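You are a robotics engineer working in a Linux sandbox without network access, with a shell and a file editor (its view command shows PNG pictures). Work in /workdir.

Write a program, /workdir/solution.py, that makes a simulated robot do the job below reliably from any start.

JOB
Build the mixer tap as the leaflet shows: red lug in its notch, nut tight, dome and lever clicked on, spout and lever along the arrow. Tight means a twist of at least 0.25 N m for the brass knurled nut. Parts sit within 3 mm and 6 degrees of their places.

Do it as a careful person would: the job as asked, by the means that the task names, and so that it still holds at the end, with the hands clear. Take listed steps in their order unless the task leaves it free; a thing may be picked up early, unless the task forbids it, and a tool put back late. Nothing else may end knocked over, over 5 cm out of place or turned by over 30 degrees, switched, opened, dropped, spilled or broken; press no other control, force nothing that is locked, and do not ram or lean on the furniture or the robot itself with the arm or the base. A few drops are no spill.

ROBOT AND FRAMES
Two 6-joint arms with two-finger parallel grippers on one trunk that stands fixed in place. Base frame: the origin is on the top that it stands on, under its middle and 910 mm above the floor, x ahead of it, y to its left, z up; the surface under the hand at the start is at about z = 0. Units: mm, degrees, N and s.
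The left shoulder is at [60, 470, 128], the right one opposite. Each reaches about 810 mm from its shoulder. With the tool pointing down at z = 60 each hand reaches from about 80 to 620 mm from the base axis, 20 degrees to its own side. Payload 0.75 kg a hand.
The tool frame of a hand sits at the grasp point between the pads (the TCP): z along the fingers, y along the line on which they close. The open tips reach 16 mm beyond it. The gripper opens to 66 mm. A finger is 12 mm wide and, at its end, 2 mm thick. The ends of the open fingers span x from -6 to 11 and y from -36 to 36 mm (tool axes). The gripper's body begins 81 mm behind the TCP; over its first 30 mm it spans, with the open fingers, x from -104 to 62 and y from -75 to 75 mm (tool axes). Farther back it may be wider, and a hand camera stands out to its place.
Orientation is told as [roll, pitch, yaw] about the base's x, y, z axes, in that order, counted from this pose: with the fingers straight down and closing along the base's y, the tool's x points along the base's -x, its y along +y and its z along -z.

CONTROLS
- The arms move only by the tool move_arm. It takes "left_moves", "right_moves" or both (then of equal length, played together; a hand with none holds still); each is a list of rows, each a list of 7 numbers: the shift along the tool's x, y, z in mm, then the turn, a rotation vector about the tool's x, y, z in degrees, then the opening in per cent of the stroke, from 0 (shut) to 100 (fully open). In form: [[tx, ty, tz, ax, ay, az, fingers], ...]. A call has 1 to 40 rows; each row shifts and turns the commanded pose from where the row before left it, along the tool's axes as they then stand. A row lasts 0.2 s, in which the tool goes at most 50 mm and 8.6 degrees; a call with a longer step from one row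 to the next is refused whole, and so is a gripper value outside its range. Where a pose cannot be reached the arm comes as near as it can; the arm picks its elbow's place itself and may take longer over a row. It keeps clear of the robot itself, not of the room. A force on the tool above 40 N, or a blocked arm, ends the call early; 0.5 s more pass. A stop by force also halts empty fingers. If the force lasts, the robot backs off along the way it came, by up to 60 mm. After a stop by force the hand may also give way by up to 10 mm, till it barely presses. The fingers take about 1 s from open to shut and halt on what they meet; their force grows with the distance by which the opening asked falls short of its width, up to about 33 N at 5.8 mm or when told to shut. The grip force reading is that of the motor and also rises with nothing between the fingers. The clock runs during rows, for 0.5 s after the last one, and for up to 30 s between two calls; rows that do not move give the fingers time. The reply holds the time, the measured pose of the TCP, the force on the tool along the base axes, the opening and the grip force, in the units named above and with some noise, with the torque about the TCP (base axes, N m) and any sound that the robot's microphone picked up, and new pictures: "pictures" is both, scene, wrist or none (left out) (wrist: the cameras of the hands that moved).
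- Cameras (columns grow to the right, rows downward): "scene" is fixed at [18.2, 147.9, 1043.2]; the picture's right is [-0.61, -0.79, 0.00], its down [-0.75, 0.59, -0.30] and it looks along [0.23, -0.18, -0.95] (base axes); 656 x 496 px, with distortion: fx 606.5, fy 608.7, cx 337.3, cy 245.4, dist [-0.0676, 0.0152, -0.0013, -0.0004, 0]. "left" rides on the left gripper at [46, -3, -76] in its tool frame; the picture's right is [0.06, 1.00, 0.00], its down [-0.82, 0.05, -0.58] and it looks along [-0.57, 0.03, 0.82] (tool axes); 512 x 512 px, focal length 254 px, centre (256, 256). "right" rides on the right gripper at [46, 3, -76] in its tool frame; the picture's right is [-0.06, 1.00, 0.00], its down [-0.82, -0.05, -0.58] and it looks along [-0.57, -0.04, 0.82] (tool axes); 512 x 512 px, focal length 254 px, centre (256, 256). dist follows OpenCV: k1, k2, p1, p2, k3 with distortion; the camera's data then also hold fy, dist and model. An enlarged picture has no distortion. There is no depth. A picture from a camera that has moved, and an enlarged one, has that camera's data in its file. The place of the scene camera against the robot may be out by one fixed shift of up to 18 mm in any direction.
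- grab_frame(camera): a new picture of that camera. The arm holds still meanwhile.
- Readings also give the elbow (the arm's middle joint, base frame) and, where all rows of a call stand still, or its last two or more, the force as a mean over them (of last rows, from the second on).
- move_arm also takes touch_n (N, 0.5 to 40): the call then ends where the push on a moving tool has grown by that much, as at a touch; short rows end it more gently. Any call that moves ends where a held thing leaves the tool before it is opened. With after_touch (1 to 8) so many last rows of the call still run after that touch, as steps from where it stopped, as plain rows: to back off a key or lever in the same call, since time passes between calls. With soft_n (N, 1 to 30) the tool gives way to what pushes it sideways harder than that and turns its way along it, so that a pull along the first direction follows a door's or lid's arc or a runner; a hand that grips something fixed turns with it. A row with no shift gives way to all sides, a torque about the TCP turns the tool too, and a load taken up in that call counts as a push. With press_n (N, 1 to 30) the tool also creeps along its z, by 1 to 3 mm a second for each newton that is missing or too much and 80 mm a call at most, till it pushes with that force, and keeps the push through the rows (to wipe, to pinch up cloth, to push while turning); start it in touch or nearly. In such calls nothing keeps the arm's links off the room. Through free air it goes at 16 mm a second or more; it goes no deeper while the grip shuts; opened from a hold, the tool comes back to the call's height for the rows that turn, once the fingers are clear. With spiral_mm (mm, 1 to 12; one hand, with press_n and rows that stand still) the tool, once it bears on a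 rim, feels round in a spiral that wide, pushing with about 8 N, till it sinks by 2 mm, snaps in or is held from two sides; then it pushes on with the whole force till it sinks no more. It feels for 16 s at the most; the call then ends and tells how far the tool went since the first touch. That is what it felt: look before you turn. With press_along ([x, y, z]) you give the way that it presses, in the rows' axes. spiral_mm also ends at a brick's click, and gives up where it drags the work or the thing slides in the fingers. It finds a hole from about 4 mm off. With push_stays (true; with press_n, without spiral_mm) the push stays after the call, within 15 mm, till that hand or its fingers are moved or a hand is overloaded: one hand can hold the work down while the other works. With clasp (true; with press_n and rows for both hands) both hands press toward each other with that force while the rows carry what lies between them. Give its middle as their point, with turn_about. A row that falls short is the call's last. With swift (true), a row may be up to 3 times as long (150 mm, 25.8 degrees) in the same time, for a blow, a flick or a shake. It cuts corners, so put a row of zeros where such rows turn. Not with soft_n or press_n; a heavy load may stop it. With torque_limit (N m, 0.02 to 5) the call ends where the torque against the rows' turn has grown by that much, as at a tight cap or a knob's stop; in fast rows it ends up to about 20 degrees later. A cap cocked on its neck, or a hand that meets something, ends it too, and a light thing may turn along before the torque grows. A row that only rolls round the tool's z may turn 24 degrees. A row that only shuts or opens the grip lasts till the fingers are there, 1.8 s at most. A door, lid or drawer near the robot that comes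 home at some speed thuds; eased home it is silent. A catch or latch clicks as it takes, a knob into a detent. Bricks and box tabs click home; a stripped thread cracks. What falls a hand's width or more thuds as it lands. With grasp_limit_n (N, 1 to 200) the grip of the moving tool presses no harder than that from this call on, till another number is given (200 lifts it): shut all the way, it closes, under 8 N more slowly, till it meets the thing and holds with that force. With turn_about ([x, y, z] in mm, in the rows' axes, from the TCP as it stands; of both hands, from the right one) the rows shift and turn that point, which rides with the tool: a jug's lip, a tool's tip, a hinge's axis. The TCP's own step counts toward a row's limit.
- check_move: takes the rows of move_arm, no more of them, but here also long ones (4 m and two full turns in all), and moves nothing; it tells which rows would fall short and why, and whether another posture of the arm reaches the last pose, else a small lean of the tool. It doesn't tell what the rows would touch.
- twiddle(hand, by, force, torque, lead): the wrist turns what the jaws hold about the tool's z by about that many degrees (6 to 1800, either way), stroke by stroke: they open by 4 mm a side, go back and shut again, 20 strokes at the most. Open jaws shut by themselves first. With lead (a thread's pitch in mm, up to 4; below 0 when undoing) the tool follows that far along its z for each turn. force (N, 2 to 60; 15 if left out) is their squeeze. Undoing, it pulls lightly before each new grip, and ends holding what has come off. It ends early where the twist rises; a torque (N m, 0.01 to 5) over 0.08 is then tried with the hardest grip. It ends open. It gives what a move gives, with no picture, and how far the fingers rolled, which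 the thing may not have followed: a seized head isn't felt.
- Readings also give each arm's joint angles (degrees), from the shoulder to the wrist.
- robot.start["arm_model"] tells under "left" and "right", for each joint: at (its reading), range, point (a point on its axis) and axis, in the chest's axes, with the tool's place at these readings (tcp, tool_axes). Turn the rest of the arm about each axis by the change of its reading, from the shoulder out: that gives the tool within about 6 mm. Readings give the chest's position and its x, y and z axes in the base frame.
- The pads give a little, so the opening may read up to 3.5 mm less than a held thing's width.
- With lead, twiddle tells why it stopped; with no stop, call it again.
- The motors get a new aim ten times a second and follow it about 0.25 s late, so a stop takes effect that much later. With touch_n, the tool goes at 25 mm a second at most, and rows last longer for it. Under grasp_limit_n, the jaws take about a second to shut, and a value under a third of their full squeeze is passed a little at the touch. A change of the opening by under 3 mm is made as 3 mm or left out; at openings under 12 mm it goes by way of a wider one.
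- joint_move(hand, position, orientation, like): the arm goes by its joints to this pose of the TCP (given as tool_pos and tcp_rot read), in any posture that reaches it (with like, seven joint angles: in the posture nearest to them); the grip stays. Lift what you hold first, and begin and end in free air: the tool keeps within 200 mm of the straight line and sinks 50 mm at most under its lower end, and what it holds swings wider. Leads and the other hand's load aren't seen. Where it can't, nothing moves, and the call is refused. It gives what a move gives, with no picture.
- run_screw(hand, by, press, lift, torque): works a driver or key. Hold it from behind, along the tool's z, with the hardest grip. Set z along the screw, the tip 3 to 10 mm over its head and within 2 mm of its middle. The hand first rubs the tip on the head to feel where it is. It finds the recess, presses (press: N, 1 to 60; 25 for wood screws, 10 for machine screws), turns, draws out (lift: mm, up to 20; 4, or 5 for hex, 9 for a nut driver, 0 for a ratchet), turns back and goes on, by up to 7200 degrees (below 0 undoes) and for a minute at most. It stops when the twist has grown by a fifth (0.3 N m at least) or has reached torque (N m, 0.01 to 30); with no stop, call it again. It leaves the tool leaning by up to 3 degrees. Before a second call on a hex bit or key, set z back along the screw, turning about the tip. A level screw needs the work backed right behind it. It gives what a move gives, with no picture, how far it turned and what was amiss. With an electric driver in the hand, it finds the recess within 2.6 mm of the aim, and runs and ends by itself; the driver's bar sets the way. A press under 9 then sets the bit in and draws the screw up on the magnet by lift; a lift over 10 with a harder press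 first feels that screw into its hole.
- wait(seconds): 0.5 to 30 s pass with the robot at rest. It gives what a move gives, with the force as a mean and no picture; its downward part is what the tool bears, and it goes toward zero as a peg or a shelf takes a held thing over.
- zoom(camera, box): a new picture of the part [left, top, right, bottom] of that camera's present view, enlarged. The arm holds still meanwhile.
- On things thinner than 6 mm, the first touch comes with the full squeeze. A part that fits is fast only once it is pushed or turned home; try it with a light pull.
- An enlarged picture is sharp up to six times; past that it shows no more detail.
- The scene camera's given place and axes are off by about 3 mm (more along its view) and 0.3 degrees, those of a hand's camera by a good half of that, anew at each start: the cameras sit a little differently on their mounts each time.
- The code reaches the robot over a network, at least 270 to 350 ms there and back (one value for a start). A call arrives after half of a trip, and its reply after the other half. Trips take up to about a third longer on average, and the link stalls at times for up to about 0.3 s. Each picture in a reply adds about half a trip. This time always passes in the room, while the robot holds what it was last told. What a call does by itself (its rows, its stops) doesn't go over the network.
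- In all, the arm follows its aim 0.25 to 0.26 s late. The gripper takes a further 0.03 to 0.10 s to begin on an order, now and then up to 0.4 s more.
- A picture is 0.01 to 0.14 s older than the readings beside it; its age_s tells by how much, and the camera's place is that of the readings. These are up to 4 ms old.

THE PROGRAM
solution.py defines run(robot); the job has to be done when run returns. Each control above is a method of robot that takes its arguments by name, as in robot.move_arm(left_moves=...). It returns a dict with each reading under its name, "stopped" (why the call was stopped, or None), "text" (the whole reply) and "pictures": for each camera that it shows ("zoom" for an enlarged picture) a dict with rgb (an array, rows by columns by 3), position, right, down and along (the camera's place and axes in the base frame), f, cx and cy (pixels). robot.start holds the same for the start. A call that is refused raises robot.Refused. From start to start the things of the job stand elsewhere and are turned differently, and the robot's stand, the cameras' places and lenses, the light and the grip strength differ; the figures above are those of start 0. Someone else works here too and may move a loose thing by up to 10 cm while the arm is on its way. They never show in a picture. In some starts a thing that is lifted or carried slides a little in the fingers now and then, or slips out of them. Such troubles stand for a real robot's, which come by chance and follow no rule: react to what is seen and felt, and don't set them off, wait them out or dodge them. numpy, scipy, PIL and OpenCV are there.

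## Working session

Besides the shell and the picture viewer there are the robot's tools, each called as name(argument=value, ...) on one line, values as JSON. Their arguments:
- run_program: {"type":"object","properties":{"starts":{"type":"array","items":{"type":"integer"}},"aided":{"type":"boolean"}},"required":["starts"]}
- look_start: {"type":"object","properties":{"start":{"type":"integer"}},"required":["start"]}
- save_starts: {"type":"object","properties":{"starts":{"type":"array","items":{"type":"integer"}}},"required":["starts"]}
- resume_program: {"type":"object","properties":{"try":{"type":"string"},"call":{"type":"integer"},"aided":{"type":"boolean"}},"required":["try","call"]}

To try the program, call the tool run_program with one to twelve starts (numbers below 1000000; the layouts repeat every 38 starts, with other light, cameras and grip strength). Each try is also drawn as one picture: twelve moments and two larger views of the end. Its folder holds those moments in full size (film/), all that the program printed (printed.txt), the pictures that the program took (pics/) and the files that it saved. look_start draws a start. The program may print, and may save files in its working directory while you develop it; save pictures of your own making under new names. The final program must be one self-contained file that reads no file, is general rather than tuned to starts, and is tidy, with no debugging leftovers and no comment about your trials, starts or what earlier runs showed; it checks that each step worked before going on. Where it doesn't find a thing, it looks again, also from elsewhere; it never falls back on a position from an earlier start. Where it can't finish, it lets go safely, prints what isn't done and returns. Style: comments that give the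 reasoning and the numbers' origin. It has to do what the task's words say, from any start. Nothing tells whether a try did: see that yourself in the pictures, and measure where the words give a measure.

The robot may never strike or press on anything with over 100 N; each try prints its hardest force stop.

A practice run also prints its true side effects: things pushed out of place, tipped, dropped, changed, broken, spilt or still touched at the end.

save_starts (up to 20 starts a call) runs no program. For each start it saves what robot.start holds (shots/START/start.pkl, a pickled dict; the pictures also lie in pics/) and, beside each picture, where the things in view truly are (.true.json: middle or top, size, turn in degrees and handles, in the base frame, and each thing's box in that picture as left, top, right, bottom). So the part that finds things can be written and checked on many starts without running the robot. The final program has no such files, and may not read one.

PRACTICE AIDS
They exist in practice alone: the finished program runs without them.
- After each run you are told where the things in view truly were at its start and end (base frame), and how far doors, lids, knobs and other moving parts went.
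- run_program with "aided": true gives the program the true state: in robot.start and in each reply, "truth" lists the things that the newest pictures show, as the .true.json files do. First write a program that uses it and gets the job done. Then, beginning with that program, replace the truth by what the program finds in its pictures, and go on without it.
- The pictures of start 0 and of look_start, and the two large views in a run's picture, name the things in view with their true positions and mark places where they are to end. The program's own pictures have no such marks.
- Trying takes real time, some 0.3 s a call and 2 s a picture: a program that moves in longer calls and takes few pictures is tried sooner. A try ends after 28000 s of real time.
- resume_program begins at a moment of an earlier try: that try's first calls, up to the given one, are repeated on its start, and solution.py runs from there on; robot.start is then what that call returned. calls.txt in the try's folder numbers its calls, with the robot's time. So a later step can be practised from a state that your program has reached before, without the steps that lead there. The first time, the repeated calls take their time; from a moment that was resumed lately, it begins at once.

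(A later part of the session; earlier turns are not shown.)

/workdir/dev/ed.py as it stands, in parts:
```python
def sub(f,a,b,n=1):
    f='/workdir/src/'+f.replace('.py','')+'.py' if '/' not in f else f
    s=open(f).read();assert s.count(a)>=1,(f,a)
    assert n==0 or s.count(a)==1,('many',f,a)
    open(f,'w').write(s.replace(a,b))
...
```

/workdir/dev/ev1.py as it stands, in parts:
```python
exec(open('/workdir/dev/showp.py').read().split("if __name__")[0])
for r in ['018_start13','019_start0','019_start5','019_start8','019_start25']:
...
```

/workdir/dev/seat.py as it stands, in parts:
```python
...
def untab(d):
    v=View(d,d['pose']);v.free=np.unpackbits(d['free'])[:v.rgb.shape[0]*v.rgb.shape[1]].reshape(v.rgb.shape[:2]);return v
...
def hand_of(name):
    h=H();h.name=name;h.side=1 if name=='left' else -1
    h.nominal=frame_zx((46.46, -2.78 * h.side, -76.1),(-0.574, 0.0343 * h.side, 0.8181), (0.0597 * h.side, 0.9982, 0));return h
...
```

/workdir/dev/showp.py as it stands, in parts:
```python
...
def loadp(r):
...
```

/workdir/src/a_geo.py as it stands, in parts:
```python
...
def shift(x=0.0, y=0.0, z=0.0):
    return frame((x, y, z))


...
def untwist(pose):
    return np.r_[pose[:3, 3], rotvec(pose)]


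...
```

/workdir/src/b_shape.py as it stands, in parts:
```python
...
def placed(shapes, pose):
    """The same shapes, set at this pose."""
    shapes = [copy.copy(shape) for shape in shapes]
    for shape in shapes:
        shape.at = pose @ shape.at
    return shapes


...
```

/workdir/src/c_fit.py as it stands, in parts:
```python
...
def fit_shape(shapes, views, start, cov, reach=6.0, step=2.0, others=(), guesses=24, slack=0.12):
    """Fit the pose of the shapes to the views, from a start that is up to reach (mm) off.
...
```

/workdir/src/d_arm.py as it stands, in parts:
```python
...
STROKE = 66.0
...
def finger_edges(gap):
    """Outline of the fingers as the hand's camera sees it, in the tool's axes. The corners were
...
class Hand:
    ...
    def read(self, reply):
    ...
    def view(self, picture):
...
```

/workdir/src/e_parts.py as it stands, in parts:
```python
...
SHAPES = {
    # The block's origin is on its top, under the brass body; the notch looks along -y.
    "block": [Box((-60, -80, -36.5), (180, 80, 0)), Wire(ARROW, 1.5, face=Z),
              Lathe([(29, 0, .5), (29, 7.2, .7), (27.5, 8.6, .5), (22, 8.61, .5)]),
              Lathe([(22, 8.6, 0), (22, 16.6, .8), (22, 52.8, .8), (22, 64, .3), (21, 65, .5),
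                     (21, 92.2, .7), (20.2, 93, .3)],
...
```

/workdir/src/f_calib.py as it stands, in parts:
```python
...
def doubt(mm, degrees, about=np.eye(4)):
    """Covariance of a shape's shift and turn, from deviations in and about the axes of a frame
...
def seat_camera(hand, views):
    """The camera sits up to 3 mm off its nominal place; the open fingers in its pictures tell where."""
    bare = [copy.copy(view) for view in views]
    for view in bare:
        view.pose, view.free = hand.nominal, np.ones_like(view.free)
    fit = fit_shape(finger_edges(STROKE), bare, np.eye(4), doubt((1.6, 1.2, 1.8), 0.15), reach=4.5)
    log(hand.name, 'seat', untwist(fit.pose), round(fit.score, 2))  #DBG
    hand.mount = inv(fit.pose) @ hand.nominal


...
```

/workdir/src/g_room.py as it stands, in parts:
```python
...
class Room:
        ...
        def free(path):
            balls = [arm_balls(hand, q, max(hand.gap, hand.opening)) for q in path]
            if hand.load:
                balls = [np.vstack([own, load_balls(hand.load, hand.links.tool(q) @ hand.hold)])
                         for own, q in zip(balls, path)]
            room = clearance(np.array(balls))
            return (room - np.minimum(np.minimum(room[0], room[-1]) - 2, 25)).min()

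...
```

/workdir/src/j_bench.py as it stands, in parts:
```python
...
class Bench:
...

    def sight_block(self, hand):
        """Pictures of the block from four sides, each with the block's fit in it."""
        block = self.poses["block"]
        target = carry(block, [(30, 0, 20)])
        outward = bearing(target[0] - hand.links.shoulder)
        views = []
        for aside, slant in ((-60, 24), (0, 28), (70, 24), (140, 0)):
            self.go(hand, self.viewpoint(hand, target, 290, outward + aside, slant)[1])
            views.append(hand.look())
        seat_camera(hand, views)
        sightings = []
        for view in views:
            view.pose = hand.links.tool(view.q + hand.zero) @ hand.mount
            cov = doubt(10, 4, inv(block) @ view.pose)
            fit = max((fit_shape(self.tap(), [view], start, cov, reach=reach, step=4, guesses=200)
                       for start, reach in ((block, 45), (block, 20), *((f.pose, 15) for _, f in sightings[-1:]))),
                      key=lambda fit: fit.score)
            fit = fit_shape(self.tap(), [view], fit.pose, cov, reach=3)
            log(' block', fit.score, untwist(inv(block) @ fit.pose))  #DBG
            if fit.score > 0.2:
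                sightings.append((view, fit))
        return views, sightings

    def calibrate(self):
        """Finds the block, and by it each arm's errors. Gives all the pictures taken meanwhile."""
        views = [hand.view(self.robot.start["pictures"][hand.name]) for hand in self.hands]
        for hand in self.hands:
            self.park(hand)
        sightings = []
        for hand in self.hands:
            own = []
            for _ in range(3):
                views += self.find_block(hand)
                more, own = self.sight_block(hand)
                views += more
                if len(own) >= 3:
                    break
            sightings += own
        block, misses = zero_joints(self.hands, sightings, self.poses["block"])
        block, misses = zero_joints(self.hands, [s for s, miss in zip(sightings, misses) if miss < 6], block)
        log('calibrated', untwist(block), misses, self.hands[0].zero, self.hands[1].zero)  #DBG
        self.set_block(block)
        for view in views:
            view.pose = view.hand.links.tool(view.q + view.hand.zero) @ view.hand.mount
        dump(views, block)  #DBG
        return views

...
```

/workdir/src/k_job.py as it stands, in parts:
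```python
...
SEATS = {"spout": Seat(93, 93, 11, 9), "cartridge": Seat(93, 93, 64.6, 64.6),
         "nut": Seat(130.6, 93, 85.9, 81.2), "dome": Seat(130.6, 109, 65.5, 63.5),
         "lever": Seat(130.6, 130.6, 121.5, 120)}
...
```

```bash
cd /workdir; cat src/i_search.py; cat dev/hooks.py dev/build.sh dev/lg.sh dev/brief.sh dev/chaos.py dev/seat.py dev/ed.py dev/showp.py; ls runs
```

```text
# ---------------------------------------------------------------------------------------------
# Searching the top: all pictures are laid onto level planes, where a thing's edges coincide
# at their true height while shadows and things at other heights blur
# ---------------------------------------------------------------------------------------------
CELL, LEVEL = 2.5, 6.0
UPRIGHT, OVER, SIDE, FLANK = np.eye(4), turn(X, 180), turn(X, 90), turn(X, -90)
# How each thing may lie, and the steps in which its heading is tried (some 4 mm at its far end).
STANCES = {
    "block": [(UPRIGHT, 3)], "leaflet": [(UPRIGHT, 2)], "post": [(UPRIGHT, 10)],
    "spout": [(UPRIGHT, 4), (SIDE @ turn(Z, -4), 4), (FLANK @ turn(Z, 4), 4)],
    "cartridge": [(UPRIGHT, 360), (SIDE, 12)],
    "nut": [(UPRIGHT, 360), (OVER, 360), (SIDE, 15)],
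    "dome": [(UPRIGHT, 360), (OVER, 360), (SIDE, 12)],
    "lever": [(UPRIGHT, 8), (OVER @ turn(Y, 7), 8), (SIDE @ turn(Z, -8), 8), (FLANK @ turn(Z, 8), 8)],
}


def middle_of(name, pose):
    return carry(pose, (SKINS[name].min(0) + SKINS[name].max(0)) / 2)


def resting(name, stance, floor):
    """The thing in this stance on a level floor, its middle over the origin."""
    x, y, _ = middle_of(name, stance)
    return shift(-x, -y, floor - carry(stance, SKINS[name])[:, 2].min()) @ stance


class Ground:
    """The edges of many views over a patch of the top, between two corners."""

    def __init__(self, views, low, high):
        self.views, self.low = views, np.array(low, float)
        axes = [np.arange(a, b, CELL) for a, b in zip(low, high)]
        self.cells = np.stack(np.meshgrid(*axes, [0.0], indexing="ij"), -1)[:, :, 0]
        self.logs = [cv2.GaussianBlur(np.log(view.rgb.astype(np.float32) + 25), (0, 0), 0.7)
                     for view in views]
        self.levels = {}

    def level(self, k):
        """Evidence of an edge (per cent) in each of 8 directions, at the k-th height. Directions are
        averaged as doubled angles, in which those that disagree cancel. Steep views count most."""
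        if k not in self.levels:
            points = self.cells + k * LEVEL * Z
            total, cover = 0, 0.3
            for view, image in zip(self.views, self.logs):
                pixels = view.project(points)
                weight = cv2.erode(view.shows(pixels).astype(np.uint8), np.ones((5, 5))) * np.maximum(
                    unit(view.pose[:3, 3] - points)[..., 2], 0).astype(np.float32) ** 4
                flat = sample(image, pixels)
                gx, gy = (cv2.Sobel(flat, -1, j, 1 - j, scale=0.25) for j in (0, 1))
                xx, yy, xy = (cv2.transform(g, np.full((1, 3), 1 / 3)) for g in (gx * gx, gy * gy, gx * gy))
                total = total + weight * (xx - yy + 2j * xy) / (xx + yy + 0.12 ** 2)
                cover = cover + weight
            self.levels[k] = [np.pad(np.round(100 * np.real(total / cover * np.exp(-1j * np.pi * d / 4))), 110)
                              .astype(np.int8) for d in range(8)]
        return self.levels[k]

    def match(self, name, pose, headings):
        """For each cell the best score of the thing's edges, as seen from above, and its heading.
        The edges are grouped by direction and by end, and the groups' roots are averaged: one
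        strong line is then worth little unless the rest shows as well."""
        points, tangents, weights, _ = seen_edges(placed(SHAPES[name], pose), 2000 * Z, 3.0)
        normals = bearing(tangents.T) + 90
        kinds = np.round(normals / 45) % 4 + 4 * (points[:, np.ptp(points[:, :2], axis=0).argmax()] > 0)
        groups = [np.cumsum(weights * (kinds == kind) * (np.abs(tangents[:, 2]) < 0.7)) for kind in range(8)]
        groups = [np.searchsorted(sums, (np.arange(12) + 0.5) * sums[-1] / 12) for sums in groups if sums[-1] > 3]
        rows, columns = self.cells.shape[:2]
        best, best_heading = np.full((2, rows, columns), -1, np.float32)
        for angle in headings:
            spots = np.round(carry(turn(Z, angle), points) / [CELL, CELL, LEVEL]).astype(int) + [110, 110, 0]
            directions = np.round((normals + angle) / 22.5).astype(int) % 8
            score = 0
            for group in groups:
                part = np.zeros((rows, columns), np.int16)
                for (i, j, k), d in zip(spots[group], directions[group]):
                    part += self.level(k)[d][i:i + rows, j:j + columns]
                score = score + np.sqrt(np.clip(part / np.float32(1200), 0, 0.5))
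            best_heading[score > best] = angle
            best = np.maximum(best, score)
        return (best / len(groups)) ** 2, best_heading

    def peaks(self, name, floors, solids, count):
        """Likely poses: the best few of each stance, floor and half turn that are clear of the
        solids. The half turns are kept apart because a long thing looks much alike either way."""
        for (stance, step), floor in itertools.product(STANCES[name], floors):
            pose = resting(name, stance, floor)
            clear = clear_of(solids, self.cells + middle_of(name, pose)) > 8
            for first in range(-90, 270, max(step, 180)):
                score, angles = self.match(name, pose, range(first, first + 180, step))
                score *= clear & (score >= cv2.dilate(score, np.ones((13, 13))))
                for at in zip(*np.unravel_index(np.argsort(-score, None)[:count], score.shape)):
                    if score[at] > 0.05:
                        yield frame(self.cells[at]) @ turn(Z, angles[at]) @ pose

    def candidates(self, name, floors, solids, count=3):
        """The likely poses, each fitted to the seven pictures that show it best; best fit first."""
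        fits = []
        for pose in self.peaks(name, floors, solids, count):
            middle = middle_of(name, pose)
            views = best_views(self.views, middle, 7)
            fit = fit_shape(SHAPES[name], views, pose, doubt(5, (12, 12, 8), inv(pose) @ frame(middle)),
                            reach=9, step=3, others=solids, slack=1.1)
            if clear_of(solids, carry(fit.pose, SKINS[name])).min() > -9:
                fits.append(fit)
        return sorted(fits, key=lambda fit: -fit.merit)


def best_views(views, point, count):
    """Those that show the point from nearest and steepest."""
    views = [view for view in views if view.shows(view.project(point))]
    return sorted(views, key=lambda view: ((view.pose[:3, 3] - point) ** 2).sum()
                  / max(view.pose[2, 3] - point[2], 1))[:count]


def tint(views, points, solids, channel):
    """For each row of points, how strongly red (channel 0) or blue (2) the visible ones look."""
    total, count = 0, 1.0
    for view in views:
        pixels = view.project(points)
        shown = view.shows(pixels) & ~hidden_by(solids, points.reshape(-1, 3), view.pose[:3, 3]).reshape(
            points.shape[:-1])
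        colour = np.log(sample(view.rgb, pixels) + 25.0)
        # Red over green, or blue over green, in the logarithm: wood has 0.2 and -0.3.
        total = total + (shown * np.clip((colour[..., channel] - colour[..., 1] - 0.3 + 0.1 * channel) / 0.3, 0, 1)).sum(-1)
        count = count + shown.sum(-1)
    return total / count


def lug_turned(views, pose, solids):
    """The cartridge's pose turned about its axis to where its lug and stripe look reddest, and
    how red that is."""
    marks = [(0, -21.2, 24.5), (0, -19.5, 28), (0, -18.2, 31), (0, -18.2, 36), (0, -16, 40.6), (0, -14, 40.6)]
    turns = [pose @ turn(Z, a) for a in range(0, 360, 3)]
    solids = solids + placed(SHAPES["cartridge"][:3], pose)
    red = tint(views, np.array([carry(turned, marks) for turned in turns]), solids, 0)
    red = sum(np.roll(red, k) for k in range(-2, 3)) / 5
    return turns[np.argmax(red)], red.max()


def recognise(name, views, poses, solids):
    """The best fit in close views, from these poses. Each is also tried overturned, and tipped
    as over the board's edge."""
    shapes = SHAPES[name][:2] if name == "cartridge" else SHAPES[name]
    own = frame(middle_of(name, np.eye(4)))
    tips = [np.eye(4)] + [turn(heading(a), 22) for a in range(0, 360, 60) if name != "spout"]
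    fits = []
    for pose, flip, tip in itertools.product(poses, (UPRIGHT, OVER), tips):
        middle = frame(middle_of(name, pose))
        start = middle @ tip @ inv(middle) @ pose @ own @ flip @ inv(own)
        fits.append(fit_shape(shapes, views, start, doubt(6, 9, own), reach=11, step=3,
                              others=solids, guesses=40, slack=0.4))
    # The cartridge's barrel fits either way up, but it cannot stand on its stem.
    best = max(fits, key=lambda fit: fit.merit * (name != "cartridge" or tilt(fit.pose) < 135))
    log('  recognise', name, [(round(float(f.score), 2), int(tilt(f.pose))) for f in sorted(fits, key=lambda f: -f.score)[:9]])  #DBG
    pose = best.pose
    if name == "cartridge":
        pose, red = lug_turned(views, pose, solids)
        log('  red', red)  #DBG
        if red < 0.15:  # the lug lies underneath
            best.pose = pose @ turn(Z, bearing(-pose[2, :2]) + 90)
            return best
    return fit_shape(SHAPES[name], views, pose, doubt(2, 4, own), reach=3, others=solids, slack=0.4)
import pickle,os,time,traceback
np.set_printoptions(precision=2,suppress=True,linewidth=190)
LOG=open('log.txt','w')
def log(*a): print(*[round(float(x),2) if isinstance(x,(float,np.floating)) else x for x in a],file=LOG,flush=True)
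NAMES={'tap body block':'block','tap cartridge':'cartridge','swivel spout':'spout','brass knurled nut':'nut','chrome dome cover':'dome','tap lever':'lever','tap leaflet':'leaflet','tap parts board':'board'}
def truth(r): return {NAMES.get(t['name'],t['name']):t for t in r.get('truth',[])}
def tab(view): return {'rgb':view.rgb,'f':view.f,'cx':view.centre[0],'cy':view.centre[1],'pose':view.pose,'free':np.packbits(view.free)}
PICS=open('pics.pkl','wb')
def keep(tag,v,items): pickle.dump((tag,tab(v),[(n,p) for n,p in items]),PICS);PICS.flush()
def extra(r): return [l for l in r['text'].split('\n') if l and not any(l.startswith(k) for k in('time_s','stops so','stopped in','left_','right_','chest','left joints','right joints'))]
def txt(h):
    r=h.reply
    return f"t={r['time_s']} gap={h.gap} F={h.force.round(1)} T={h.torque}"
def heard(h):
    if h.reply['stopped'] or extra(h.reply): log('    !!',txt(h),h.reply['stopped'],extra(h.reply))
def guess(name,t):
    c=np.array(t['centre']);P=frame(c)@turn(Z,t['yaw'])
    if name=='block': return [frame((*c[:2],BLOCK_TOP))@turn(Z,t['yaw'])@shift(-60)]
    if name=='leaflet': return [frame((*c[:2],0))@turn(Z,t['yaw']+90)@shift(-96.5)]
    off={'cartridge':(0,1.5,-33),'nut':(0,0,-14),'dome':(0,0,-27),'lever':(-38,0,-19),'spout':(-86,0,-58)}[name]
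    if t['tilt']>60: return [P@turn(X,a)@shift(*off) for a in(90,-90)]
    return [P@shift(*off)]
def dump(V,B):
    pickle.dump(([dict(tab(v),tag='survey',hand=v.hand.name,q=v.q,raw=v.pose) for v in V],B,{}),open('survey2.pkl','wb'))
#!/bin/bash
# usage: build.sh [extra files] -> solution.py (development build, with hooks)
cd /workdir; (for f in src/[a-y]_*.py dev/hooks.py "$@"; do cat $f; echo; done) > solution.py; python3 -m py_compile solution.py
#!/bin/bash
# lg.sh START [from-pattern] : condensed log of last run
d=$(ls -d /workdir/runs/*_start$1 | tail -1)
sed -n "/${2:-.}/,\$p" $d/log.txt | grep -v -E '^  turned|^   step|^  File|^    [a-z^~]|^Traceback|^$|^ +\^' | sed -E 's/np.float64\(([^)]*)\)/\1/g; s/ +/ /g; s/; the commanded pose is now the measured one//' | cut -c1-${W:-170}
#!/bin/bash
# brief.sh START [from] : very short log
W=${W:-150} /workdir/dev/lg.sh "$1" "${2:-===== spout}" | grep -v -E '^ block|^ recognise|^ press|^ refit|^ shut|^ red|^ hang|^ above|^ deeper|^ stroke|heard|^ ~|run_path|torque grew|it sank' | sed -E 's/\[\(0[^]]*\)\]//' | uniq
# development only: lets each listed part fall once on its way to the tap, to practise the recovery
DROP={'cartridge':1,'nut':1,'dome':1,'lever':1}
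_hover=Job.hover
def hover(self,hand,angle):
    n=hand.load
    if DROP.get(n):
        DROP[n]-=1
        rng=np.random.default_rng(int(hand.reply['time_s']*10))
        goal=self.on_axis(SEATS[n].clear+12,angle)@inv(hand.hold);f=rng.uniform(0.1,0.6)
        at=hand.pose[:3,3]*(1-f)+goal[:3,3]*f;at[2]=rng.uniform(130,170)
        reach=Reach(self.room,hand,margin=10)
        for k in range(300):
            P=frame(at)@turn(Z,rng.uniform(0,360))@turn(Y,rng.uniform(-85,85))@turn(X,rng.uniform(-60,60))@DOWN
            if tilt(P@hand.hold)>95-k/4 and reach.cost([P])<6 and clear_of(self.room.solids([n]),carry(P@hand.hold,SKINS[n])).min()>20: break
        else: P=frame(at,hand.pose[:3,:3])
        self.go(hand,P);log('CHAOS drop',n,at,tilt(P@hand.hold))
        hand.grip(STROKE);hand.line(shift(z=20)@hand.pose@shift(z=-20),10);hand.grip(0)
        raise Trouble('the held thing left the tool')
    return _hover(self,hand,angle)
Job.hover=hover
exec(open('/workdir/dev/dv.py').read())
def log(*a): print(*a)
def untab(d):
    v=View(d,d['pose']);v.free=np.unpackbits(d['free'])[:v.rgb.shape[0]*v.rgb.shape[1]].reshape(v.rgb.shape[:2]);return v
class H: pass
def hand_of(name):
    h=H();h.name=name;h.side=1 if name=='left' else -1
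    h.nominal=frame_zx((46.46, -2.78 * h.side, -76.1),(-0.574, 0.0343 * h.side, 0.8181), (0.0597 * h.side, 0.9982, 0));return h
if __name__=='__main__':
    D,B,_=pickle.load(open(f'/workdir/runs/{sys.argv[1]}/survey2.pkl','rb'));h=hand_of(sys.argv[2])
    V=[untab(d) for d in D if d['hand']==h.name][-4:];seat_camera(h,V);ims=[]
    for v in V:
        v.pose=h.mount;v.free[:]=1;ims.append(overlay(v,[(finger_edges(STROKE),np.eye(4))],1.5,1.5,.6)[330:])
    grid(ims,2,'p')
def sub(f,a,b,n=1):
    f='/workdir/src/'+f.replace('.py','')+'.py' if '/' not in f else f
    s=open(f).read();assert s.count(a)>=1,(f,a)
    assert n==0 or s.count(a)==1,('many',f,a)
    open(f,'w').write(s.replace(a,b))
def between(f,a,b,new):
    f='/workdir/src/'+f.replace('.py','')+'.py' if '/' not in f else f
    s=open(f).read();i=s.index(a);j=s.index(b,i) if b else len(s);open(f,'w').write(s[:i]+new+s[j:])
exec(open('/workdir/dev/dv.py').read())
def untab(d):
    v=View(d,d['pose']);v.free=np.unpackbits(d['free'])[:v.rgb.shape[0]*v.rgb.shape[1]].reshape(v.rgb.shape[:2]);return v
def loadp(r):
    if not str(r).count('_'): r=lastrun(r)
    elif not r.startswith('/'): r='/workdir/runs/'+r
    P=[]
    with open(r+'/pics.pkl','rb') as f:
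        try:
            while True:
                x=pickle.load(f);P+=x if isinstance(x,list) else [x]
        except EOFError: pass
    return P
if __name__=='__main__':
    P=loadp(sys.argv[1])
    if len(sys.argv)==2: print([(i,p[0]) for i,p in enumerate(P)]);sys.exit()
    idx=[]
    for a in sys.argv[2].split(','):
        if a[0].isalpha(): idx+=[i for i,p in enumerate(P) if a in p[0]]
        elif '-' in a[1:]: idx+=range(int(a.split('-')[0]),min(int(a.split('-')[1])+1,len(P)))
        else: idx.append(int(a)%len(P))
    sz=int(sys.argv[3]) if len(sys.argv)>3 else 400
    ims=[]
    for i in idx:
        im=cv2.resize(overlay(untab(P[i][1]),[(SHAPES[n],T) for n,T in P[i][2]],1,.6),(sz,sz),interpolation=cv2.INTER_AREA);cv2.putText(im,f'{i} {P[i][0]}',(3,14),0,.5,(0,255,0),1);ims.append(im)
    grid(ims,1600//sz,'p')
002_start1
004_start0
005_start0
006_start12
006_start19
006_start3
006_start5
007_start0
007_start2
007_start23
008_start0
008_start2
009_start0
009_start2
010_start0
010_start12
010_start13
011_start13
012_start13
013_start13
014_start13
015_start13
016_start12
016_start5
017_start0
017_start1
017_start11
017_start14
017_start18
017_start25
017_start29
017_start32
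017_start33
017_start37
017_start7
017_start8
018_start13
019_start0
019_start25
019_start5
019_start8
020_start0
021_start5
022_start0
022_start10
022_start12
022_start2
022_start25
022_start5
023_start10
023_start25
023_start32
023_start33
023_start5
023_start7
024_start1
024_start3
024_start4
024_start6
025_start46
025_start47
025_start49
025_start51
025_start52
025_start53
025_start54
025_start55
026_start46
026_start47
026_start49
026_start51
026_start52
026_start53
027_start52
027_start53
027_start54
027_start55
027_start56
027_start57
```

```bash
cd /workdir; cat dev/dv.py | head -40; cat > dev/seat2.py <<'E'
exec(open('/workdir/dev/seat.py').read().split("if __name__")[0])
import glob
for r in sys.argv[1:]:
  D,B,_=pickle.load(open(f'/workdir/runs/{r}/survey2.pkl','rb'))
  for hn in ('left','right'):
    h=hand_of(hn)
    V=[untab(d) for d in D if d['hand']==h.name]
    for v in V: v.pose=h.nominal;v.free[:]=1
    out=[]
    for sel,cov,reach,g in ((V[-4:],doubt((1.6,1.2,1.8),.15),4.5,24),(V,doubt((1.6,1.2,1.8),.15),4.5,24),(V,doubt((2.5,2.5,2.5),.15),7,200),(V,doubt((2.5,2.5,2.5),.6),7,200)):
        f=fit_shape(finger_edges(STROKE),sel,np.eye(4),cov,reach=reach,guesses=g)
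        print(r,hn,len(sel),untwist(f.pose),round(f.score,2),f.parts)
E
python3 dev/seat2.py 027_start52 027_start53
```

```text
import sys,json,pickle,glob,time
for _f in sorted(glob.glob('/workdir/src/[a-y]_*.py')): exec(compile(open(_f).read(),_f,'exec'))
from PIL import Image
np.set_printoptions(precision=2,suppress=True,linewidth=170)
def loadpic(f):
    p=json.load(open(f[:-4]+'.json'))
    for k in('position','right','down','along'): p[k]=np.array(p[k])
    p['rgb']=np.array(Image.open(f).convert('RGB')); return p
def overlay(view,items,s=1,step=1.0,gamma=.75,text=None,crop=None):
    im=(255*(view.rgb/255.)**gamma).astype(np.uint8)
    im=cv2.resize(im,None,fx=s,fy=s,interpolation=cv2.INTER_CUBIC)
    cols=[(0,255,0),(255,0,255),(0,255,255),(255,255,0),(255,0,0),(80,80,255)]
    allu=[]
    for k,(sh,T) in enumerate(items):
        P,D,w,_=seen_edges(sh,carry(inv(T),view.pose[:3,3]),step)
        u=view.project(carry(T,P));u=u[view.shows(u)]*s;allu.append(u)
        for x,y in u.astype(int): im[y,x]=cols[k%6]
    if crop is not None and len(np.vstack(allu)):
        u=np.vstack(allu);c=(u.min(0)+u.max(0))/2;h=int(max(u.max(0)-u.min(0))/2+20)
        im=np.pad(im,((h,h),(h,h),(0,0)))[int(c[1]):int(c[1])+2*h,int(c[0]):int(c[0])+2*h]
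        im=cv2.resize(im,(crop,crop),interpolation=cv2.INTER_AREA)
    im=np.ascontiguousarray(im)
    if text: cv2.putText(im,text,(3,14),0,.5,(0,255,0),1)
    return im
def grid(ims,cols,out):
    h=max(i.shape[0] for i in ims);w=max(i.shape[1] for i in ims)
    W=np.zeros((h*((len(ims)+cols-1)//cols),w*min(cols,len(ims)),3),np.uint8)
    for k,i in enumerate(ims): W[h*(k//cols):h*(k//cols)+i.shape[0],w*(k%cols):w*(k%cols)+i.shape[1]]=i
    Image.fromarray(W).save('/workdir/v/'+out+'.png')
def start_truth(s):
    T={}
    for c in ('scene','left','right'):
        for t in json.load(open(f'/workdir/shots/{s%38}/pics/000_{c}.true.json'))['things']: T[t['name']]=t
    return T
def lastrun(s): return sorted(glob.glob(f'/workdir/runs/*_start{s}'))[-1]
027_start52 left 4 [ 0.13  1.2  -2.14  0.03  0.27  0.06] 0.68 [(0.78, 168), (0.58, 73), (0.7, 285), (0.85, 160), (0.57, 72), (0.57, 283)]
027_start52 left 10 [ 0.16  1.21 -2.16  0.08  0.42  0.09] 0.75 [(0.82, 422), (0.59, 183), (0.76, 715), (0.87, 401), (0.63, 182), (0.72, 710)]
027_start52 left 10 [ 0.16  1.21 -2.15  0.09  0.43  0.1 ] 0.74 [(0.8, 422), (0.54, 183), (0.75, 715), (0.86, 401), (0.58, 182), (0.71, 710)]
027_start52 left 10 [ 0.21  1.22 -2.19  0.14  0.58  0.13] 0.75 [(0.74, 422), (0.58, 183), (0.77, 715), (0.83, 401), (0.65, 182), (0.75, 710)]
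027_start52 right 4 [-2.01  3.27 -3.59 -0.08  0.09  0.66] 0.42 [(0.29, 151), (0.0, 72), (0.58, 286), (0.32, 180), (0.68, 72), (0.43, 286)]
027_start52 right 10 [-5.17  0.21  5.88 -0.08  0.38 -0.15] 0.69 [(0.85, 447), (0.67, 181), (0.67, 706), (0.66, 501), (0.63, 181), (0.65, 710)]
027_start52 right 10 [-5.18  0.2   5.91 -0.09  0.38 -0.16] 0.67 [(0.85, 447), (0.6, 181), (0.65, 706), (0.65, 501), (0.59, 181), (0.64, 710)]
027_start52 right 10 [-5.12  0.18  5.92 -0.17  0.56 -0.24] 0.68 [(0.83, 447), (0.65, 181), (0.73, 707), (0.59, 502), (0.58, 181), (0.65, 710)]
027_start53 left 4 [-0.35 -1.59  1.63  0.05  0.2   0.04] 0.7 [(0.88, 178), (0.78, 73), (0.7, 283), (0.82, 160), (0.65, 73), (0.5, 282)]
027_start53 left 10 [-0.33 -1.56  1.64  0.16  0.34  0.09] 0.76 [(0.86, 447), (0.72, 183), (0.77, 708), (0.87, 402), (0.67, 183), (0.65, 706)]
027_start53 left 10 [-0.33 -1.56  1.65  0.17  0.35  0.09] 0.74 [(0.85, 447), (0.68, 183), (0.76, 708), (0.86, 401), (0.64, 183), (0.63, 706)]
027_start53 left 10 [-0.29 -1.54  1.65  0.27  0.51  0.16] 0.75 [(0.77, 448), (0.67, 183), (0.77, 709), (0.84, 401), (0.71, 183), (0.7, 706)]
027_start53 right 4 [-2.04  1.25  1.11  0.07  0.28 -0.17] 0.65 [(0.82, 168), (0.71, 72), (0.46, 283), (0.88, 179), (0.72, 73), (0.57, 284)]
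027_start53 right 10 [-1.96  1.25  1.02  0.03  0.45 -0.21] 0.72 [(0.86, 421), (0.74, 181), (0.6, 710), (0.84, 449), (0.83, 182), (0.64, 712)]
027_start53 right 10 [-1.96  1.25  1.02  0.03  0.47 -0.21] 0.7 [(0.85, 421), (0.72, 181), (0.58, 710), (0.82, 449), (0.81, 182), (0.62, 712)]
027_start53 right 10 [-1.89  1.23  1.02 -0.03  0.7  -0.26] 0.71 [(0.81, 421), (0.75, 181), (0.65, 710), (0.73, 450), (0.81, 182), (0.66, 712)]
```

```bash
cd /workdir; grep -h "seat" runs/02[2-7]_*/log.txt | head -80; W=170 dev/lg.sh 52 | head -60
```

```text
left seat [ 0.86  1.71 -0.4   0.03  0.25  0.09] 0.63
right seat [-0.92  0.42 -0.94  0.    0.19 -0.03] 0.62
left seat [ 0.87  2.19 -1.8   0.05  0.25 -0.03] 0.65
right seat [-1.28  1.32 -1.4  -0.05  0.34 -0.02] 0.7
left seat [ 1.36 -1.73 -2.12  0.08  0.18  0.02] 0.58
right seat [-1.22 -0.88  3.1  -0.09  0.23 -0.09] 0.62
left seat [ 1.77 -1.63  0.22  0.06  0.24  0.11] 0.69
right seat [-1.77 -0.58  2.22 -0.03  0.35 -0.09] 0.68
left seat [ 2.02 -0.5  -0.08  0.04  0.3   0.18] 0.68
right seat [-2.03 -0.53  4.63 -0.02  0.23 -0.01] 0.71
left seat [ 1.37 -1.05  2.01  0.07  0.29 -0.02] 0.64
right seat [-2.23 -1.47  1.81 -0.09  0.2  -0.1 ] 0.53
left seat [ 0.87  2.19 -1.81  0.07  0.26 -0.03] 0.64
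right seat [-1.28  1.33 -1.4  -0.05  0.33 -0.02] 0.7
left seat [ 2.02 -0.5  -0.11  0.04  0.3   0.18] 0.68
right seat [-2.04 -0.52  4.65 -0.03  0.23 -0.  ] 0.68
left seat [-3.54 -0.34  2.22  0.15  0.17 -0.04] 0.7
right seat [ 0.55  0.5  -0.39 -0.06  0.29 -0.05] 0.72
left seat [ 1.33 -0.76 -0.31  0.06  0.21  0.03] 0.62
right seat [-0.23  0.96  2.29 -0.13  0.24  0.08] 0.71
left seat [ 1.37 -1.06  2.01  0.07  0.3  -0.02] 0.64
right seat [-2.24 -1.46  1.84 -0.1   0.2  -0.1 ] 0.54
left seat [-0.66 -0.36 -0.52 -0.05  0.29  0.19] 0.61
right seat [-1.35  0.6   0.44 -0.05  0.14 -0.03] 0.66
left seat [-1.97 -1.38  1.73 -0.02  0.25  0.13] 0.67
right seat [ 0.77  0.18  0.64 -0.01  0.21  0.01] 0.66
left seat [-2.87 -1.53  2.03  0.06  0.22  0.05] 0.65
right seat [-1.59  0.02  2.74 -0.06  0.28 -0.1 ] 0.65
left seat [0.22 0.52 2.04 0.05 0.3  0.05] 0.66
right seat [ 0.79 -0.28 -1.87 -0.07  0.29 -0.02] 0.67
left seat [ 2.68 -1.48 -2.89  0.12  0.24 -0.06] 0.72
right seat [-1.74  0.51  0.88 -0.17  0.24  0.12] 0.65
left seat [ 1.2  -0.5  -0.17  0.01  0.24  0.17] 0.68
right seat [ 1.78  1.77 -0.45 -0.02  0.31 -0.14] 0.64
left seat [ 0.18  0.47  2.75 -0.03  0.23  0.15] 0.72
right seat [-1.1  -1.17  1.04 -0.01  0.21 -0.11] 0.75
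left seat [ 0.39  1.59  1.13  0.07  0.16 -0.04] 0.65
right seat [ 2.45  0.41  0.21 -0.12  0.25 -0.01] 0.74
left seat [-0.79  0.6   0.18  0.06  0.21  0.07] 0.61
right seat [ 0.59 -0.94 -1.86 -0.16  0.27 -0.11] 0.65
left seat [ 0.13  1.21 -2.14  0.04  0.27  0.07] 0.68
right seat [-1.98  3.24 -3.45 -0.07  0.09  0.59] 0.41
left seat [-0.35 -1.6   1.62  0.05  0.19  0.04] 0.7
right seat [-2.03  1.26  1.11  0.06  0.3  -0.17] 0.66
left seat [ 0.8   0.46  0.31  0.01  0.3  -0.01] 0.62
right seat [-3.86  2.06  2.88  0.02  0.2  -0.09] 0.63
left seat [ 1.08 -1.46  1.02 -0.04  0.23  0.09] 0.71
right seat [ 2.28  0.18 -1.4  -0.03  0.3  -0.13] 0.68
left seat [ 1.2  -0.48 -0.14  0.01  0.25  0.18] 0.68
right seat [ 1.77  1.77 -0.43 -0.02  0.3  -0.14] 0.64
left seat [ 0.17  0.47  2.77 -0.02  0.22  0.16] 0.71
right seat [-1.1  -1.17  1.05 -0.01  0.21 -0.11] 0.75
left seat [ 0.38  1.58  1.14  0.05  0.16 -0.04] 0.65
right seat [ 2.45  0.4   0.2  -0.13  0.26 -0.02] 0.73
left seat [-0.79  0.59  0.18  0.06  0.21  0.07] 0.61
right seat [ 0.58 -0.94 -1.84 -0.15  0.26 -0.1 ] 0.64
left seat [ 0.13  1.2  -2.14  0.03  0.27  0.06] 0.69
right seat [-1.99  3.26 -3.52 -0.08  0.09  0.63] 0.42
left seat [-0.34 -1.6   1.62  0.05  0.2   0.03] 0.7
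right seat [-2.04  1.25  1.12  0.05  0.28 -0.18] 0.65
left seat [ 0.13  1.2  -2.14  0.03  0.27  0.06] 0.68
right seat [-2.01  3.27 -3.59 -0.08  0.09  0.66] 0.42
left seat [-0.35 -1.59  1.63  0.05  0.2   0.04] 0.7
right seat [-2.04  1.25  1.11  0.07  0.28 -0.17] 0.65
left seat [ 0.8   0.48  0.32  0.01  0.3  -0.  ] 0.63
right seat [-3.86  2.06  2.88  0.02  0.19 -0.09] 0.63
left seat [ 1.09 -1.45  0.97 -0.05  0.23  0.08] 0.74
right seat [ 2.26  0.17 -1.35 -0.04  0.29 -0.14] 0.67
left seat [-0.01  0.9  -0.9   0.23  0.23 -0.01] 0.72
right seat [ 0.22  0.6  -1.82 -0.09  0.26  0.03] 0.69
left seat [0.68 1.33 2.82 0.1  0.22 0.07] 0.69
right seat [-2.14 -1.58  1.83 -0.13  0.2   0.12] 0.67
spot block 0.53 [ 344.92 33.14 66. -0. -0. -177. ]
left seat [ 0.13 1.2 -2.14 0.03 0.27 0.06] 0.68
 block 0.5 [ 2.71 5.59 5.32 0.93 -1.92 -1.97]
 block 0.45 [ 2.4 5.28 0.46 1.02 -2.81 -1.62]
 block 0.38 [ 2.71 2.12 -0.81 0.73 -1.57 -1.49]
 block 0.42 [ 3.6 3.42 2.47 0.71 -2.13 -2.03]
spot block 0.43 [359.92 36.86 66. 0. 0. 177. ]
right seat [-2.01 3.27 -3.59 -0.08 0.09 0.66] 0.42
 block 0.38 [-0.62 -3.77 -1.4 -3.12 1.62 0.4 ]
 block 0.44 [ 0.92 -5.05 -2.08 -1.15 0.48 0.07]
 block 0.46 [ 2.44 -3.48 -4.44 -0.22 0.75 -0.62]
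 block 0.49 [ 3.65 -4.02 -5.86 0.02 0.86 -0.81]
calibrated [368. 36.65 63.56 -1.89 -1.07 178.69] [2. 0.67 1.69 1.92 3.71 1.31 1.13 2.41] [-0.82 0.25 0.89 -2.63 -1.55 -4.2 ] [-1.56 0.26 -0.56 0.78 0.52 -3.58]
 recognise spout [(0.49, 88), (0.49, 88), (0.16, 98), (0.11, 88), (0.07, 95), (0.04, 88)]
inspect spout 0.39 0.5 1194 mid [ 339. -188. 25.] tilt 88 yaw 118
 recognise nut [(0.45, 26), (0.32, 155), (0.31, 159), (0.3, 118), (0.29, 147), (0.29, 139), (0.27, 105), (0.27, 105), (0.26, 129)]
inspect nut 0.49 0.49 913 mid [348. 276. 15.] tilt 19 yaw -85
 recognise dome [(0.31, 92), (0.26, 74), (0.26, 74), (0.25, 74), (0.25, 74), (0.22, 92), (0.22, 92), (0.21, 91), (0.21, 91)]
inspect dome 0.3 0.3 523 mid [ 421. -181. 16.] tilt 92 yaw -91
 recognise dome [(0.49, 11), (0.48, 11), (0.47, 14), (0.38, 165), (0.38, 165), (0.37, 14), (0.36, 160), (0.36, 159), (0.36, 158)]
inspect dome 0.49 0.49 625 mid [161. 366. 26.] tilt 12 yaw -90
 recognise cartridge [(0.27, 177), (0.26, 161), (0.23, 20), (0.21, 159), (0.21, 162), (0.21, 20), (0.19, 20), (0.18, 19), (0.18, 3)]
 red 0.57
inspect cartridge 0.2 0.22 811 mid [184. 233. 40.] tilt 18 yaw -65
 recognise cartridge [(0.19, 93), (0.19, 94), (0.18, 92), (0.16, 88), (0.14, 175), (0.14, 176), (0.14, 178), (0.14, 178), (0.14, 76)]
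 red 0.0
inspect cartridge 0.16 0.16 456 mid [ 419. -198. 24.] tilt 88 yaw -179
 recognise cartridge [(0.34, 87), (0.32, 85), (0.32, 84), (0.31, 82), (0.24, 100), (0.22, 74), (0.2, 67), (0.16, 110), (0.16, 120)]
 red 0.0
inspect cartridge 0.29 0.34 321 mid [524. 14. 24.] tilt 88 yaw 177
 recognise cartridge [(0.12, 99), (0.11, 77), (0.11, 100), (0.1, 103), (0.1, 79), (0.09, 64), (0.09, 98), (0.09, 104), (0.08, 102)]
 red 0.0
inspect cartridge 0.11 0.12 414 mid [171. 304. 29.] tilt 99 yaw -2
 recognise lever [(0.41, 64), (0.41, 63), (0.41, 63), (0.4, 63), (0.37, 112), (0.37, 128), (0.35, 133), (0.35, 77), (0.33, 122)]
inspect lever 0.23 0.24 640 mid [516. 54. 29.] tilt 108 yaw 70
 recognise lever [(0.29, 110), (0.25, 98), (0.25, 109), (0.24, 108), (0.24, 107), (0.24, 110), (0.24, 98), (0.23, 107), (0.23, 101)]
inspect lever 0.21 0.24 685 mid [ 362. -322. -3.] tilt 110 yaw 2
 recognise lever [(0.13, 98), (0.13, 99), (0.12, 93), (0.12, 97), (0.12, 76), (0.12, 81), (0.11, 111), (0.1, 103), (0.1, 92)]
inspect lever 0.11 0.11 573 mid [184. 457. 15.] tilt 96 yaw 82
 recognise lever [(0.64, 2), (0.64, 2), (0.64, 1), (0.64, 1), (0.64, 2), (0.49, 150), (0.48, 153), (0.47, 150), (0.46, 154)]
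inspect lever 0.58 0.62 1104 mid [458. 298. 22.] tilt 2 yaw -17
post [(0.43, array([ 411., -183., 6.])), (0.4, array([ 411., -183., 6.])), (0.17, array([ 414., -219., 1.]))]
===== spout 309.6 282.9
choose spout 7.87 ('right', 19.4, 'lean', 86, 'way', 0)
 refit spout 0.61 373 3 [ -1.52 -4.44 -11.24 0.05 0.74 1.27]
 shut spout t=336.5 gap=17.6 F=[1.7 2. 0.1] T=[-0.08 0.06 -0.07]
 refit spout 0.32 89 3 [ 0.79 0.33 -2.79 1.22 -0.35 1.02]
 refit spout 0.37 76 3 [ 0.06 4.52 0.4 -0.66 0.84 0.77]
 block 0.41 49 6 top moved [ 2.95 7.38 -0.54] [ 0.15 -0.09 0.15]
 above [ 0.07 -0.31 95.85 -0.13 0.11 0. ] t=355.6 gap=17.2 F=[-0.3 0.2 -1. ] T=[-0.08 -0.01 -0.04]
 refit spout 0.44 95 1 [-2.66 -1.37 2.51 -1.56 2.09 0.78]
 hang 86 [-1.22 -2.78 91.35 -1.76 2.73 1.27] t=365.6 gap=17.6 F=[-2. 0.8 14.3] T=[-0.03 -0.93 0.05]
 refit spout 0.39 87 1 [ 1.87 -4.31 -0.69 -2.39 -0.71 0.48]
 block 0.56 47 1 top moved [ 0.01 0.68 -0.33] [ 0.14 -0.03 -0.02]
 above [-0.44 0.41 95.86 -0.15 -0.14 -0.05] t=380.9 gap=17.2 F=[-2. -2.5 -2.4] T=[-0.02 -0.07 0.01]
 refit spout 0.46 108 3 [-2.86 -4.07 4.87 -1.58 3.13 2.59]
 hang 86 [-0.18 -5.28 92.42 -2.19 2.43 2.43] t=391.2 gap=18.3 F=[-0.2 3.2 10.8] T=[-0.11 -0.9 0.11]
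 refit spout 0.5 84 3 [ 2.31 -6.96 -2.49 -2.74 -1.72 2.19]
 block 0.55 49 1 top moved [-0.23 0.7 0.02] [ 0.03 0.01 -0.11]
 above [-0.16 0.64 94.99 0.26 0.11 -0.05] t=407.9 gap=17.2 F=[ 0.1 -2.3 -2.4] T=[-0.06 -0.08 -0.01]
```

```bash
cd /workdir; python3 - <<'E'
exec(open('/workdir/dev/ed.py').read())
sub('f_calib','''    """The camera sits up to 3 mm off its nominal place; the open fingers in its pictures tell where."""''','''    """The camera sits some millimetres off its nominal place; the open fingers tell where. Their
    edges show against some backgrounds only, so it takes many pictures."""''')
sub('f_calib',"doubt((1.6, 1.2, 1.8), 0.15), reach=4.5)","doubt((2.5, 1.8, 2.5), 0.12), reach=8, guesses=300)")
sub('j_bench','''    def sight_block(self, hand):
        """Pictures of the block from four sides, each with the block's fit in it."""''','''    def sight_block(self, hand, earlier):
        """Pictures of the block from four sides, each with the block's fit in it."""''')
sub('j_bench',"seat_camera(hand, views)","seat_camera(hand, [view for view in earlier + views if view.hand is hand])")
sub('j_bench',"self.sight_block(hand)","self.sight_block(hand, views)")
E
cat > dev/seat2.py <<'E'
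exec(open('/workdir/dev/seat.py').read().split("if __name__")[0])
for r in sorted(glob.glob('/workdir/runs/02[3-7]*/survey2.pkl')):
  D,B,_=pickle.load(open(r,'rb'))
  for hn in ('left','right'):
    h=hand_of(hn);print(r.split('/')[-2],end=' ');t=time.time()
    seat_camera(h,[untab(d) for d in D if d['hand']==h.name])
E
python3 dev/seat2.py | awk '{print $1,$2,$4,$5,$6,$7,$8,$9,$10,$11,$12}' | column -c 200
```

```text
bash: column: command not found
```

```bash
cd /workdir; cat > dev/absent.py <<'E'
exec(open('/workdir/dev/showp.py').read().split("if __name__")[0])
def log(*a): pass
order=list(SEATS)
for r in sorted(glob.glob('/workdir/runs/02[67]_*')):
    P=loadp(r);out=[]
    done=set()
    for i in range(len(P)-1,3,-1):
        if P[i][0].startswith('check') and P[i-1][0]==P[i][0] and P[i-2][0]=='block':
            have=P[i][0].split()[1]
            if have in done: continue
            done.add(have)
            views=[untab(P[i][1]),untab(P[i-1][1])]
            items=P[i-2][2]+P[i][2];B=items[0][1]
            for name in [have]+order[order.index(have)+1:][:1]:
                others=[s for n,T in items if n!=name for s in placed(SHAPES[n],T)]
                if name!=have and order.index(name)<=max(order.index(n) for n,_ in items if n!='block'): continue
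                fit=max((fit_shape(SHAPES[name],views,B@shift(z=z),doubt((1.5,1.5,4),(2.5,2.5,4)),reach=6,others=others,guesses=60,slack=.3) for z in np.arange(SEATS[name].home,SEATS[name].rests+12,8)),key=lambda f:f.merit)
                out.append(f"{'+' if name==have else '-'}{name[:3]} {fit.score:.2f}/{fit.merit:.2f}")
    print(r[-10:],' '.join(out[::-1]),flush=True)
E
python3 dev/absent.py
```

```text
26_start46 -nut 0.17/0.15 +car 0.52/0.39 -dom 0.27/0.25 +nut 0.70/0.63 -lev 0.09/0.07 +dom 0.57/0.54 +lev 0.57/0.55 +spo 0.48/0.22
26_start47 -nut 0.16/0.14 +car 0.49/0.38 -dom 0.27/0.26 +nut 0.69/0.61 -lev 0.07/0.04 +dom 0.53/0.50 +lev 0.45/0.39 +spo 0.39/0.21
26_start49 -nut 0.15/0.14 +car 0.49/0.35 -dom 0.29/0.28 +nut 0.57/0.53 -lev 0.10/0.08 +dom 0.46/0.44 +lev 0.56/0.50 +spo 0.48/0.25
26_start51 -nut 0.17/0.15 +car 0.42/0.31 -dom 0.26/0.25 +nut 0.56/0.51 -lev 0.11/0.08 +dom 0.57/0.55 +lev 0.48/0.48 +spo 0.39/0.18
26_start52 -car 0.14/0.09 +spo 0.55/0.34 -nut 0.17/0.15 +car 0.45/0.31 -dom 0.30/0.29 +nut 0.39/0.37
26_start53 -nut 0.17/0.15 +car 0.53/0.36 -dom 0.28/0.26 +nut 0.63/0.56 -lev 0.10/0.09 +dom 0.56/0.53 +lev 0.49/0.45 +spo 0.39/0.23
27_start52 -car 0.04/0.01 +spo 0.12/0.05
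27_start53 -nut 0.19/0.17 +car 0.51/0.34 -dom 0.27/0.26 +nut 0.60/0.54 -lev 0.11/0.09 +dom 0.59/0.56 +lev 0.48/0.44 +spo 0.41/0.23
27_start54 -nut 0.21/0.18 +car 0.55/0.43 -dom 0.28/0.27 +nut 0.49/0.45 -lev 0.12/0.09 +dom 0.43/0.42 +lev 0.45/0.38 +spo 0.37/0.20
27_start55 -nut 0.21/0.18 +car 0.60/0.47 -dom 0.29/0.28 +nut 0.67/0.60 -lev 0.14/0.11 +dom 0.60/0.57 +lev 0.55/0.50 +spo 0.41/0.24
27_start56 -nut 0.20/0.17 +car 0.50/0.38 -dom 0.26/0.24 +nut 0.49/0.44 -lev 0.12/0.10 +dom 0.50/0.47 +lev 0.59/0.55 +spo 0.49/0.26
27_start57 -car 0.16/0.07 +spo 0.58/0.35 -nut 0.14/0.12 +car 0.58/0.42 -dom 0.25/0.23 +nut 0.67/0.61 -lev 0.11/0.09 +dom 0.62/0.60
```

```bash
cd /workdir; python3 dev/seat2.py | awk '{printf "%s %s %s %s %s %s %s | ", $1,$2,$4,$5,$6,$7,$NF; if (NR%2==0) print ""}'; cat > dev/absent2.py <<'E'
exec(open('/workdir/dev/showp.py').read().split("if __name__")[0])
def log(*a): pass
for r in sorted(glob.glob('/workdir/runs/02[67]_*')):
    P=loadp(r);out=[]
    for i in range(3,len(P)):
        if P[i][0] in('check nut','check dome') and P[i-1][0]==P[i][0] and P[i-2][0]=='block':
            views=[untab(P[i][1]),untab(P[i-1][1])]
            items=P[i-2][2]+P[i][2];B=items[0][1]
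            others=[s for n,T in items if n not in('nut','dome') for s in placed(SHAPES[n],T)]
            f=fit_shape(SHAPES['nut'],views,dict(items)['nut'],doubt(1.5,1.5),reach=3,others=others,slack=.3)
            out.append(f"{P[i][0][6:]} {f.score:.2f}")
    print(r[-10:],out,flush=True)
E
python3 dev/absent2.py
```

```text
023_start10 left [ 0.9 2.2 -1.84 0.73 | 023_start10 right [-1.24 1.34 -1.44 -0.09 0.73 | 
023_start25 left [ 2.09 -0.47 -0.19 0.76 | 023_start25 right [-1.99 -0.51 4.65 -0.06 0.73 | 
023_start32 left [-3.55 -0.34 2.26 0.2 0.72 | 023_start32 right [ 0.58 0.49 -0.42 0.75 | 
023_start33 left [ 1.37 -0.76 -0.39 0.69 | 023_start33 right [-0.21 0.96 2.3 -0.15 0.72 | 
023_start5 left [ 1.41 -1.06 1.96 0.71 | 023_start5 right [-2.18 -1.48 1.63 -0.16 0.64 | 
023_start7 left [-0.6 -0.34 -0.66 -0.01 0.7 | 023_start7 right [-1.32 0.6 0.38 -0.08 0.7 | 
024_start1 left [-1.95 -1.39 1.71 -0.03 0.73 | 024_start1 right [ 0.82 0.21 0.55 0.69 | 
024_start3 left [-2.82 -1.5 2.03 0.17 0.73 | 024_start3 right [-1.54 -0.01 2.67 -0.12 0.67 | 
024_start4 left [0.25 0.5 2.02 0.08 0.73 | 024_start4 right [ 0.82 -0.27 -1.91 0.71 | 
024_start6 left [ 2.69 -1.49 -2.9 0.76 | 024_start6 right [-1.71 0.47 0.87 -0.18 0.69 | 
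025_start46 left [ 1.23 -0.49 -0.2 0.74 | 025_start46 right [ 1.83 1.74 -0.49 0.69 | 
025_start47 left [0.2 0.47 2.72 0.01 0.76 | 025_start47 right [-1.08 -1.18 1.05 -0.02 0.76 | 
025_start49 left [ 0.41 1.59 1.05 0.72 | 025_start49 right [ 2.48 0.4 0.23 0.76 | 
025_start51 left [-0.73 0.59 -0.02 0.04 0.69 | 025_start51 right [ 0.62 -0.95 -1.86 0.68 | 
025_start52 left [ 0.15 1.21 -2.14 0.73 | 025_start52 right [-5.19 0.21 5.91 -0.06 0.68 | 
025_start53 left [-0.34 -1.57 1.65 0.13 0.74 | 025_start53 right [-1.98 1.26 1.03 0.04 0.7 | 
025_start54 left [ 0.86 0.46 0.2 0.7 | 025_start54 right [-3.82 2.06 2.83 0.03 0.7 | 
025_start55 left [ 1.12 -1.46 0.94 0.75 | 025_start55 right [ 2.33 0.17 -1.44 0.72 | 
026_start46 left [ 1.23 -0.49 -0.2 0.74 | 026_start46 right [ 1.82 1.75 -0.49 0.69 | 
026_start47 left [0.2 0.47 2.73 0.02 0.75 | 026_start47 right [-1.09 -1.18 1.06 -0.02 0.76 | 
026_start49 left [ 0.41 1.59 1.06 0.72 | 026_start49 right [ 2.48 0.4 0.21 0.75 | 
026_start51 left [-0.73 0.59 -0.01 0.04 0.69 | 026_start51 right [ 0.62 -0.95 -1.85 0.69 | 
026_start52 left [ 0.15 1.2 -2.14 0.74 | 026_start52 right [-5.19 0.21 5.9 -0.06 0.67 | 
026_start53 left [-0.34 -1.57 1.65 0.13 0.74 | 026_start53 right [-1.98 1.26 1.03 0.04 0.7 | 
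027_start52 left [ 0.15 1.2 -2.14 0.74 | 027_start52 right [-5.19 0.21 5.91 -0.06 0.67 | 
027_start53 left [-0.34 -1.57 1.65 0.13 0.74 | 027_start53 right [-1.98 1.26 1.02 0.05 0.7 | 
027_start54 left [ 0.86 0.47 0.2 0.69 | 027_start54 right [-3.83 2.06 2.83 0.03 0.7 | 
027_start55 left [ 1.12 -1.46 0.93 0.76 | 027_start55 right [ 2.32 0.17 -1.43 0.72 | 
027_start56 left [ 0.02 0.9 -0.9 0.75 | 027_start56 right [ 0.25 0.6 -1.88 0.71 | 
027_start57 left [0.68 1.35 2.88 0.15 0.74 | 027_start57 right [-2.09 -1.56 1.71 -0.15 0.71 | 
26_start46 ['nut 0.64', 'nut 0.68', 'nut 0.70', 'dome 0.24']
26_start47 ['nut 0.64', 'nut 0.68', 'dome 0.21']
26_start49 ['nut 0.60', 'nut 0.58', 'dome 0.22']
26_start51 ['nut 0.55', 'nut 0.56', 'dome 0.24']
26_start52 ['nut 0.39', 'nut 0.44', 'nut 0.44', 'nut 0.47', 'nut 0.44', 'nut 0.48', 'nut 0.44', 'nut 0.40', 'nut 0.50', 'nut 0.54', 'nut 0.47', 'nut 0.42', 'nut 0.43']
26_start53 ['nut 0.60', 'nut 0.63', 'dome 0.21']
27_start52 []
27_start53 ['nut 0.59', 'nut 0.60', 'dome 0.22']
27_start54 ['nut 0.52', 'nut 0.46', 'nut 0.50', 'nut 0.57', 'nut 0.49', 'dome 0.20']
27_start55 ['nut 0.64', 'nut 0.68', 'nut 0.66', 'dome 0.25']
27_start56 ['nut 0.53', 'nut 0.49', 'dome 0.25']
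27_start57 ['nut 0.70', 'nut 0.66', 'dome 0.22']
```

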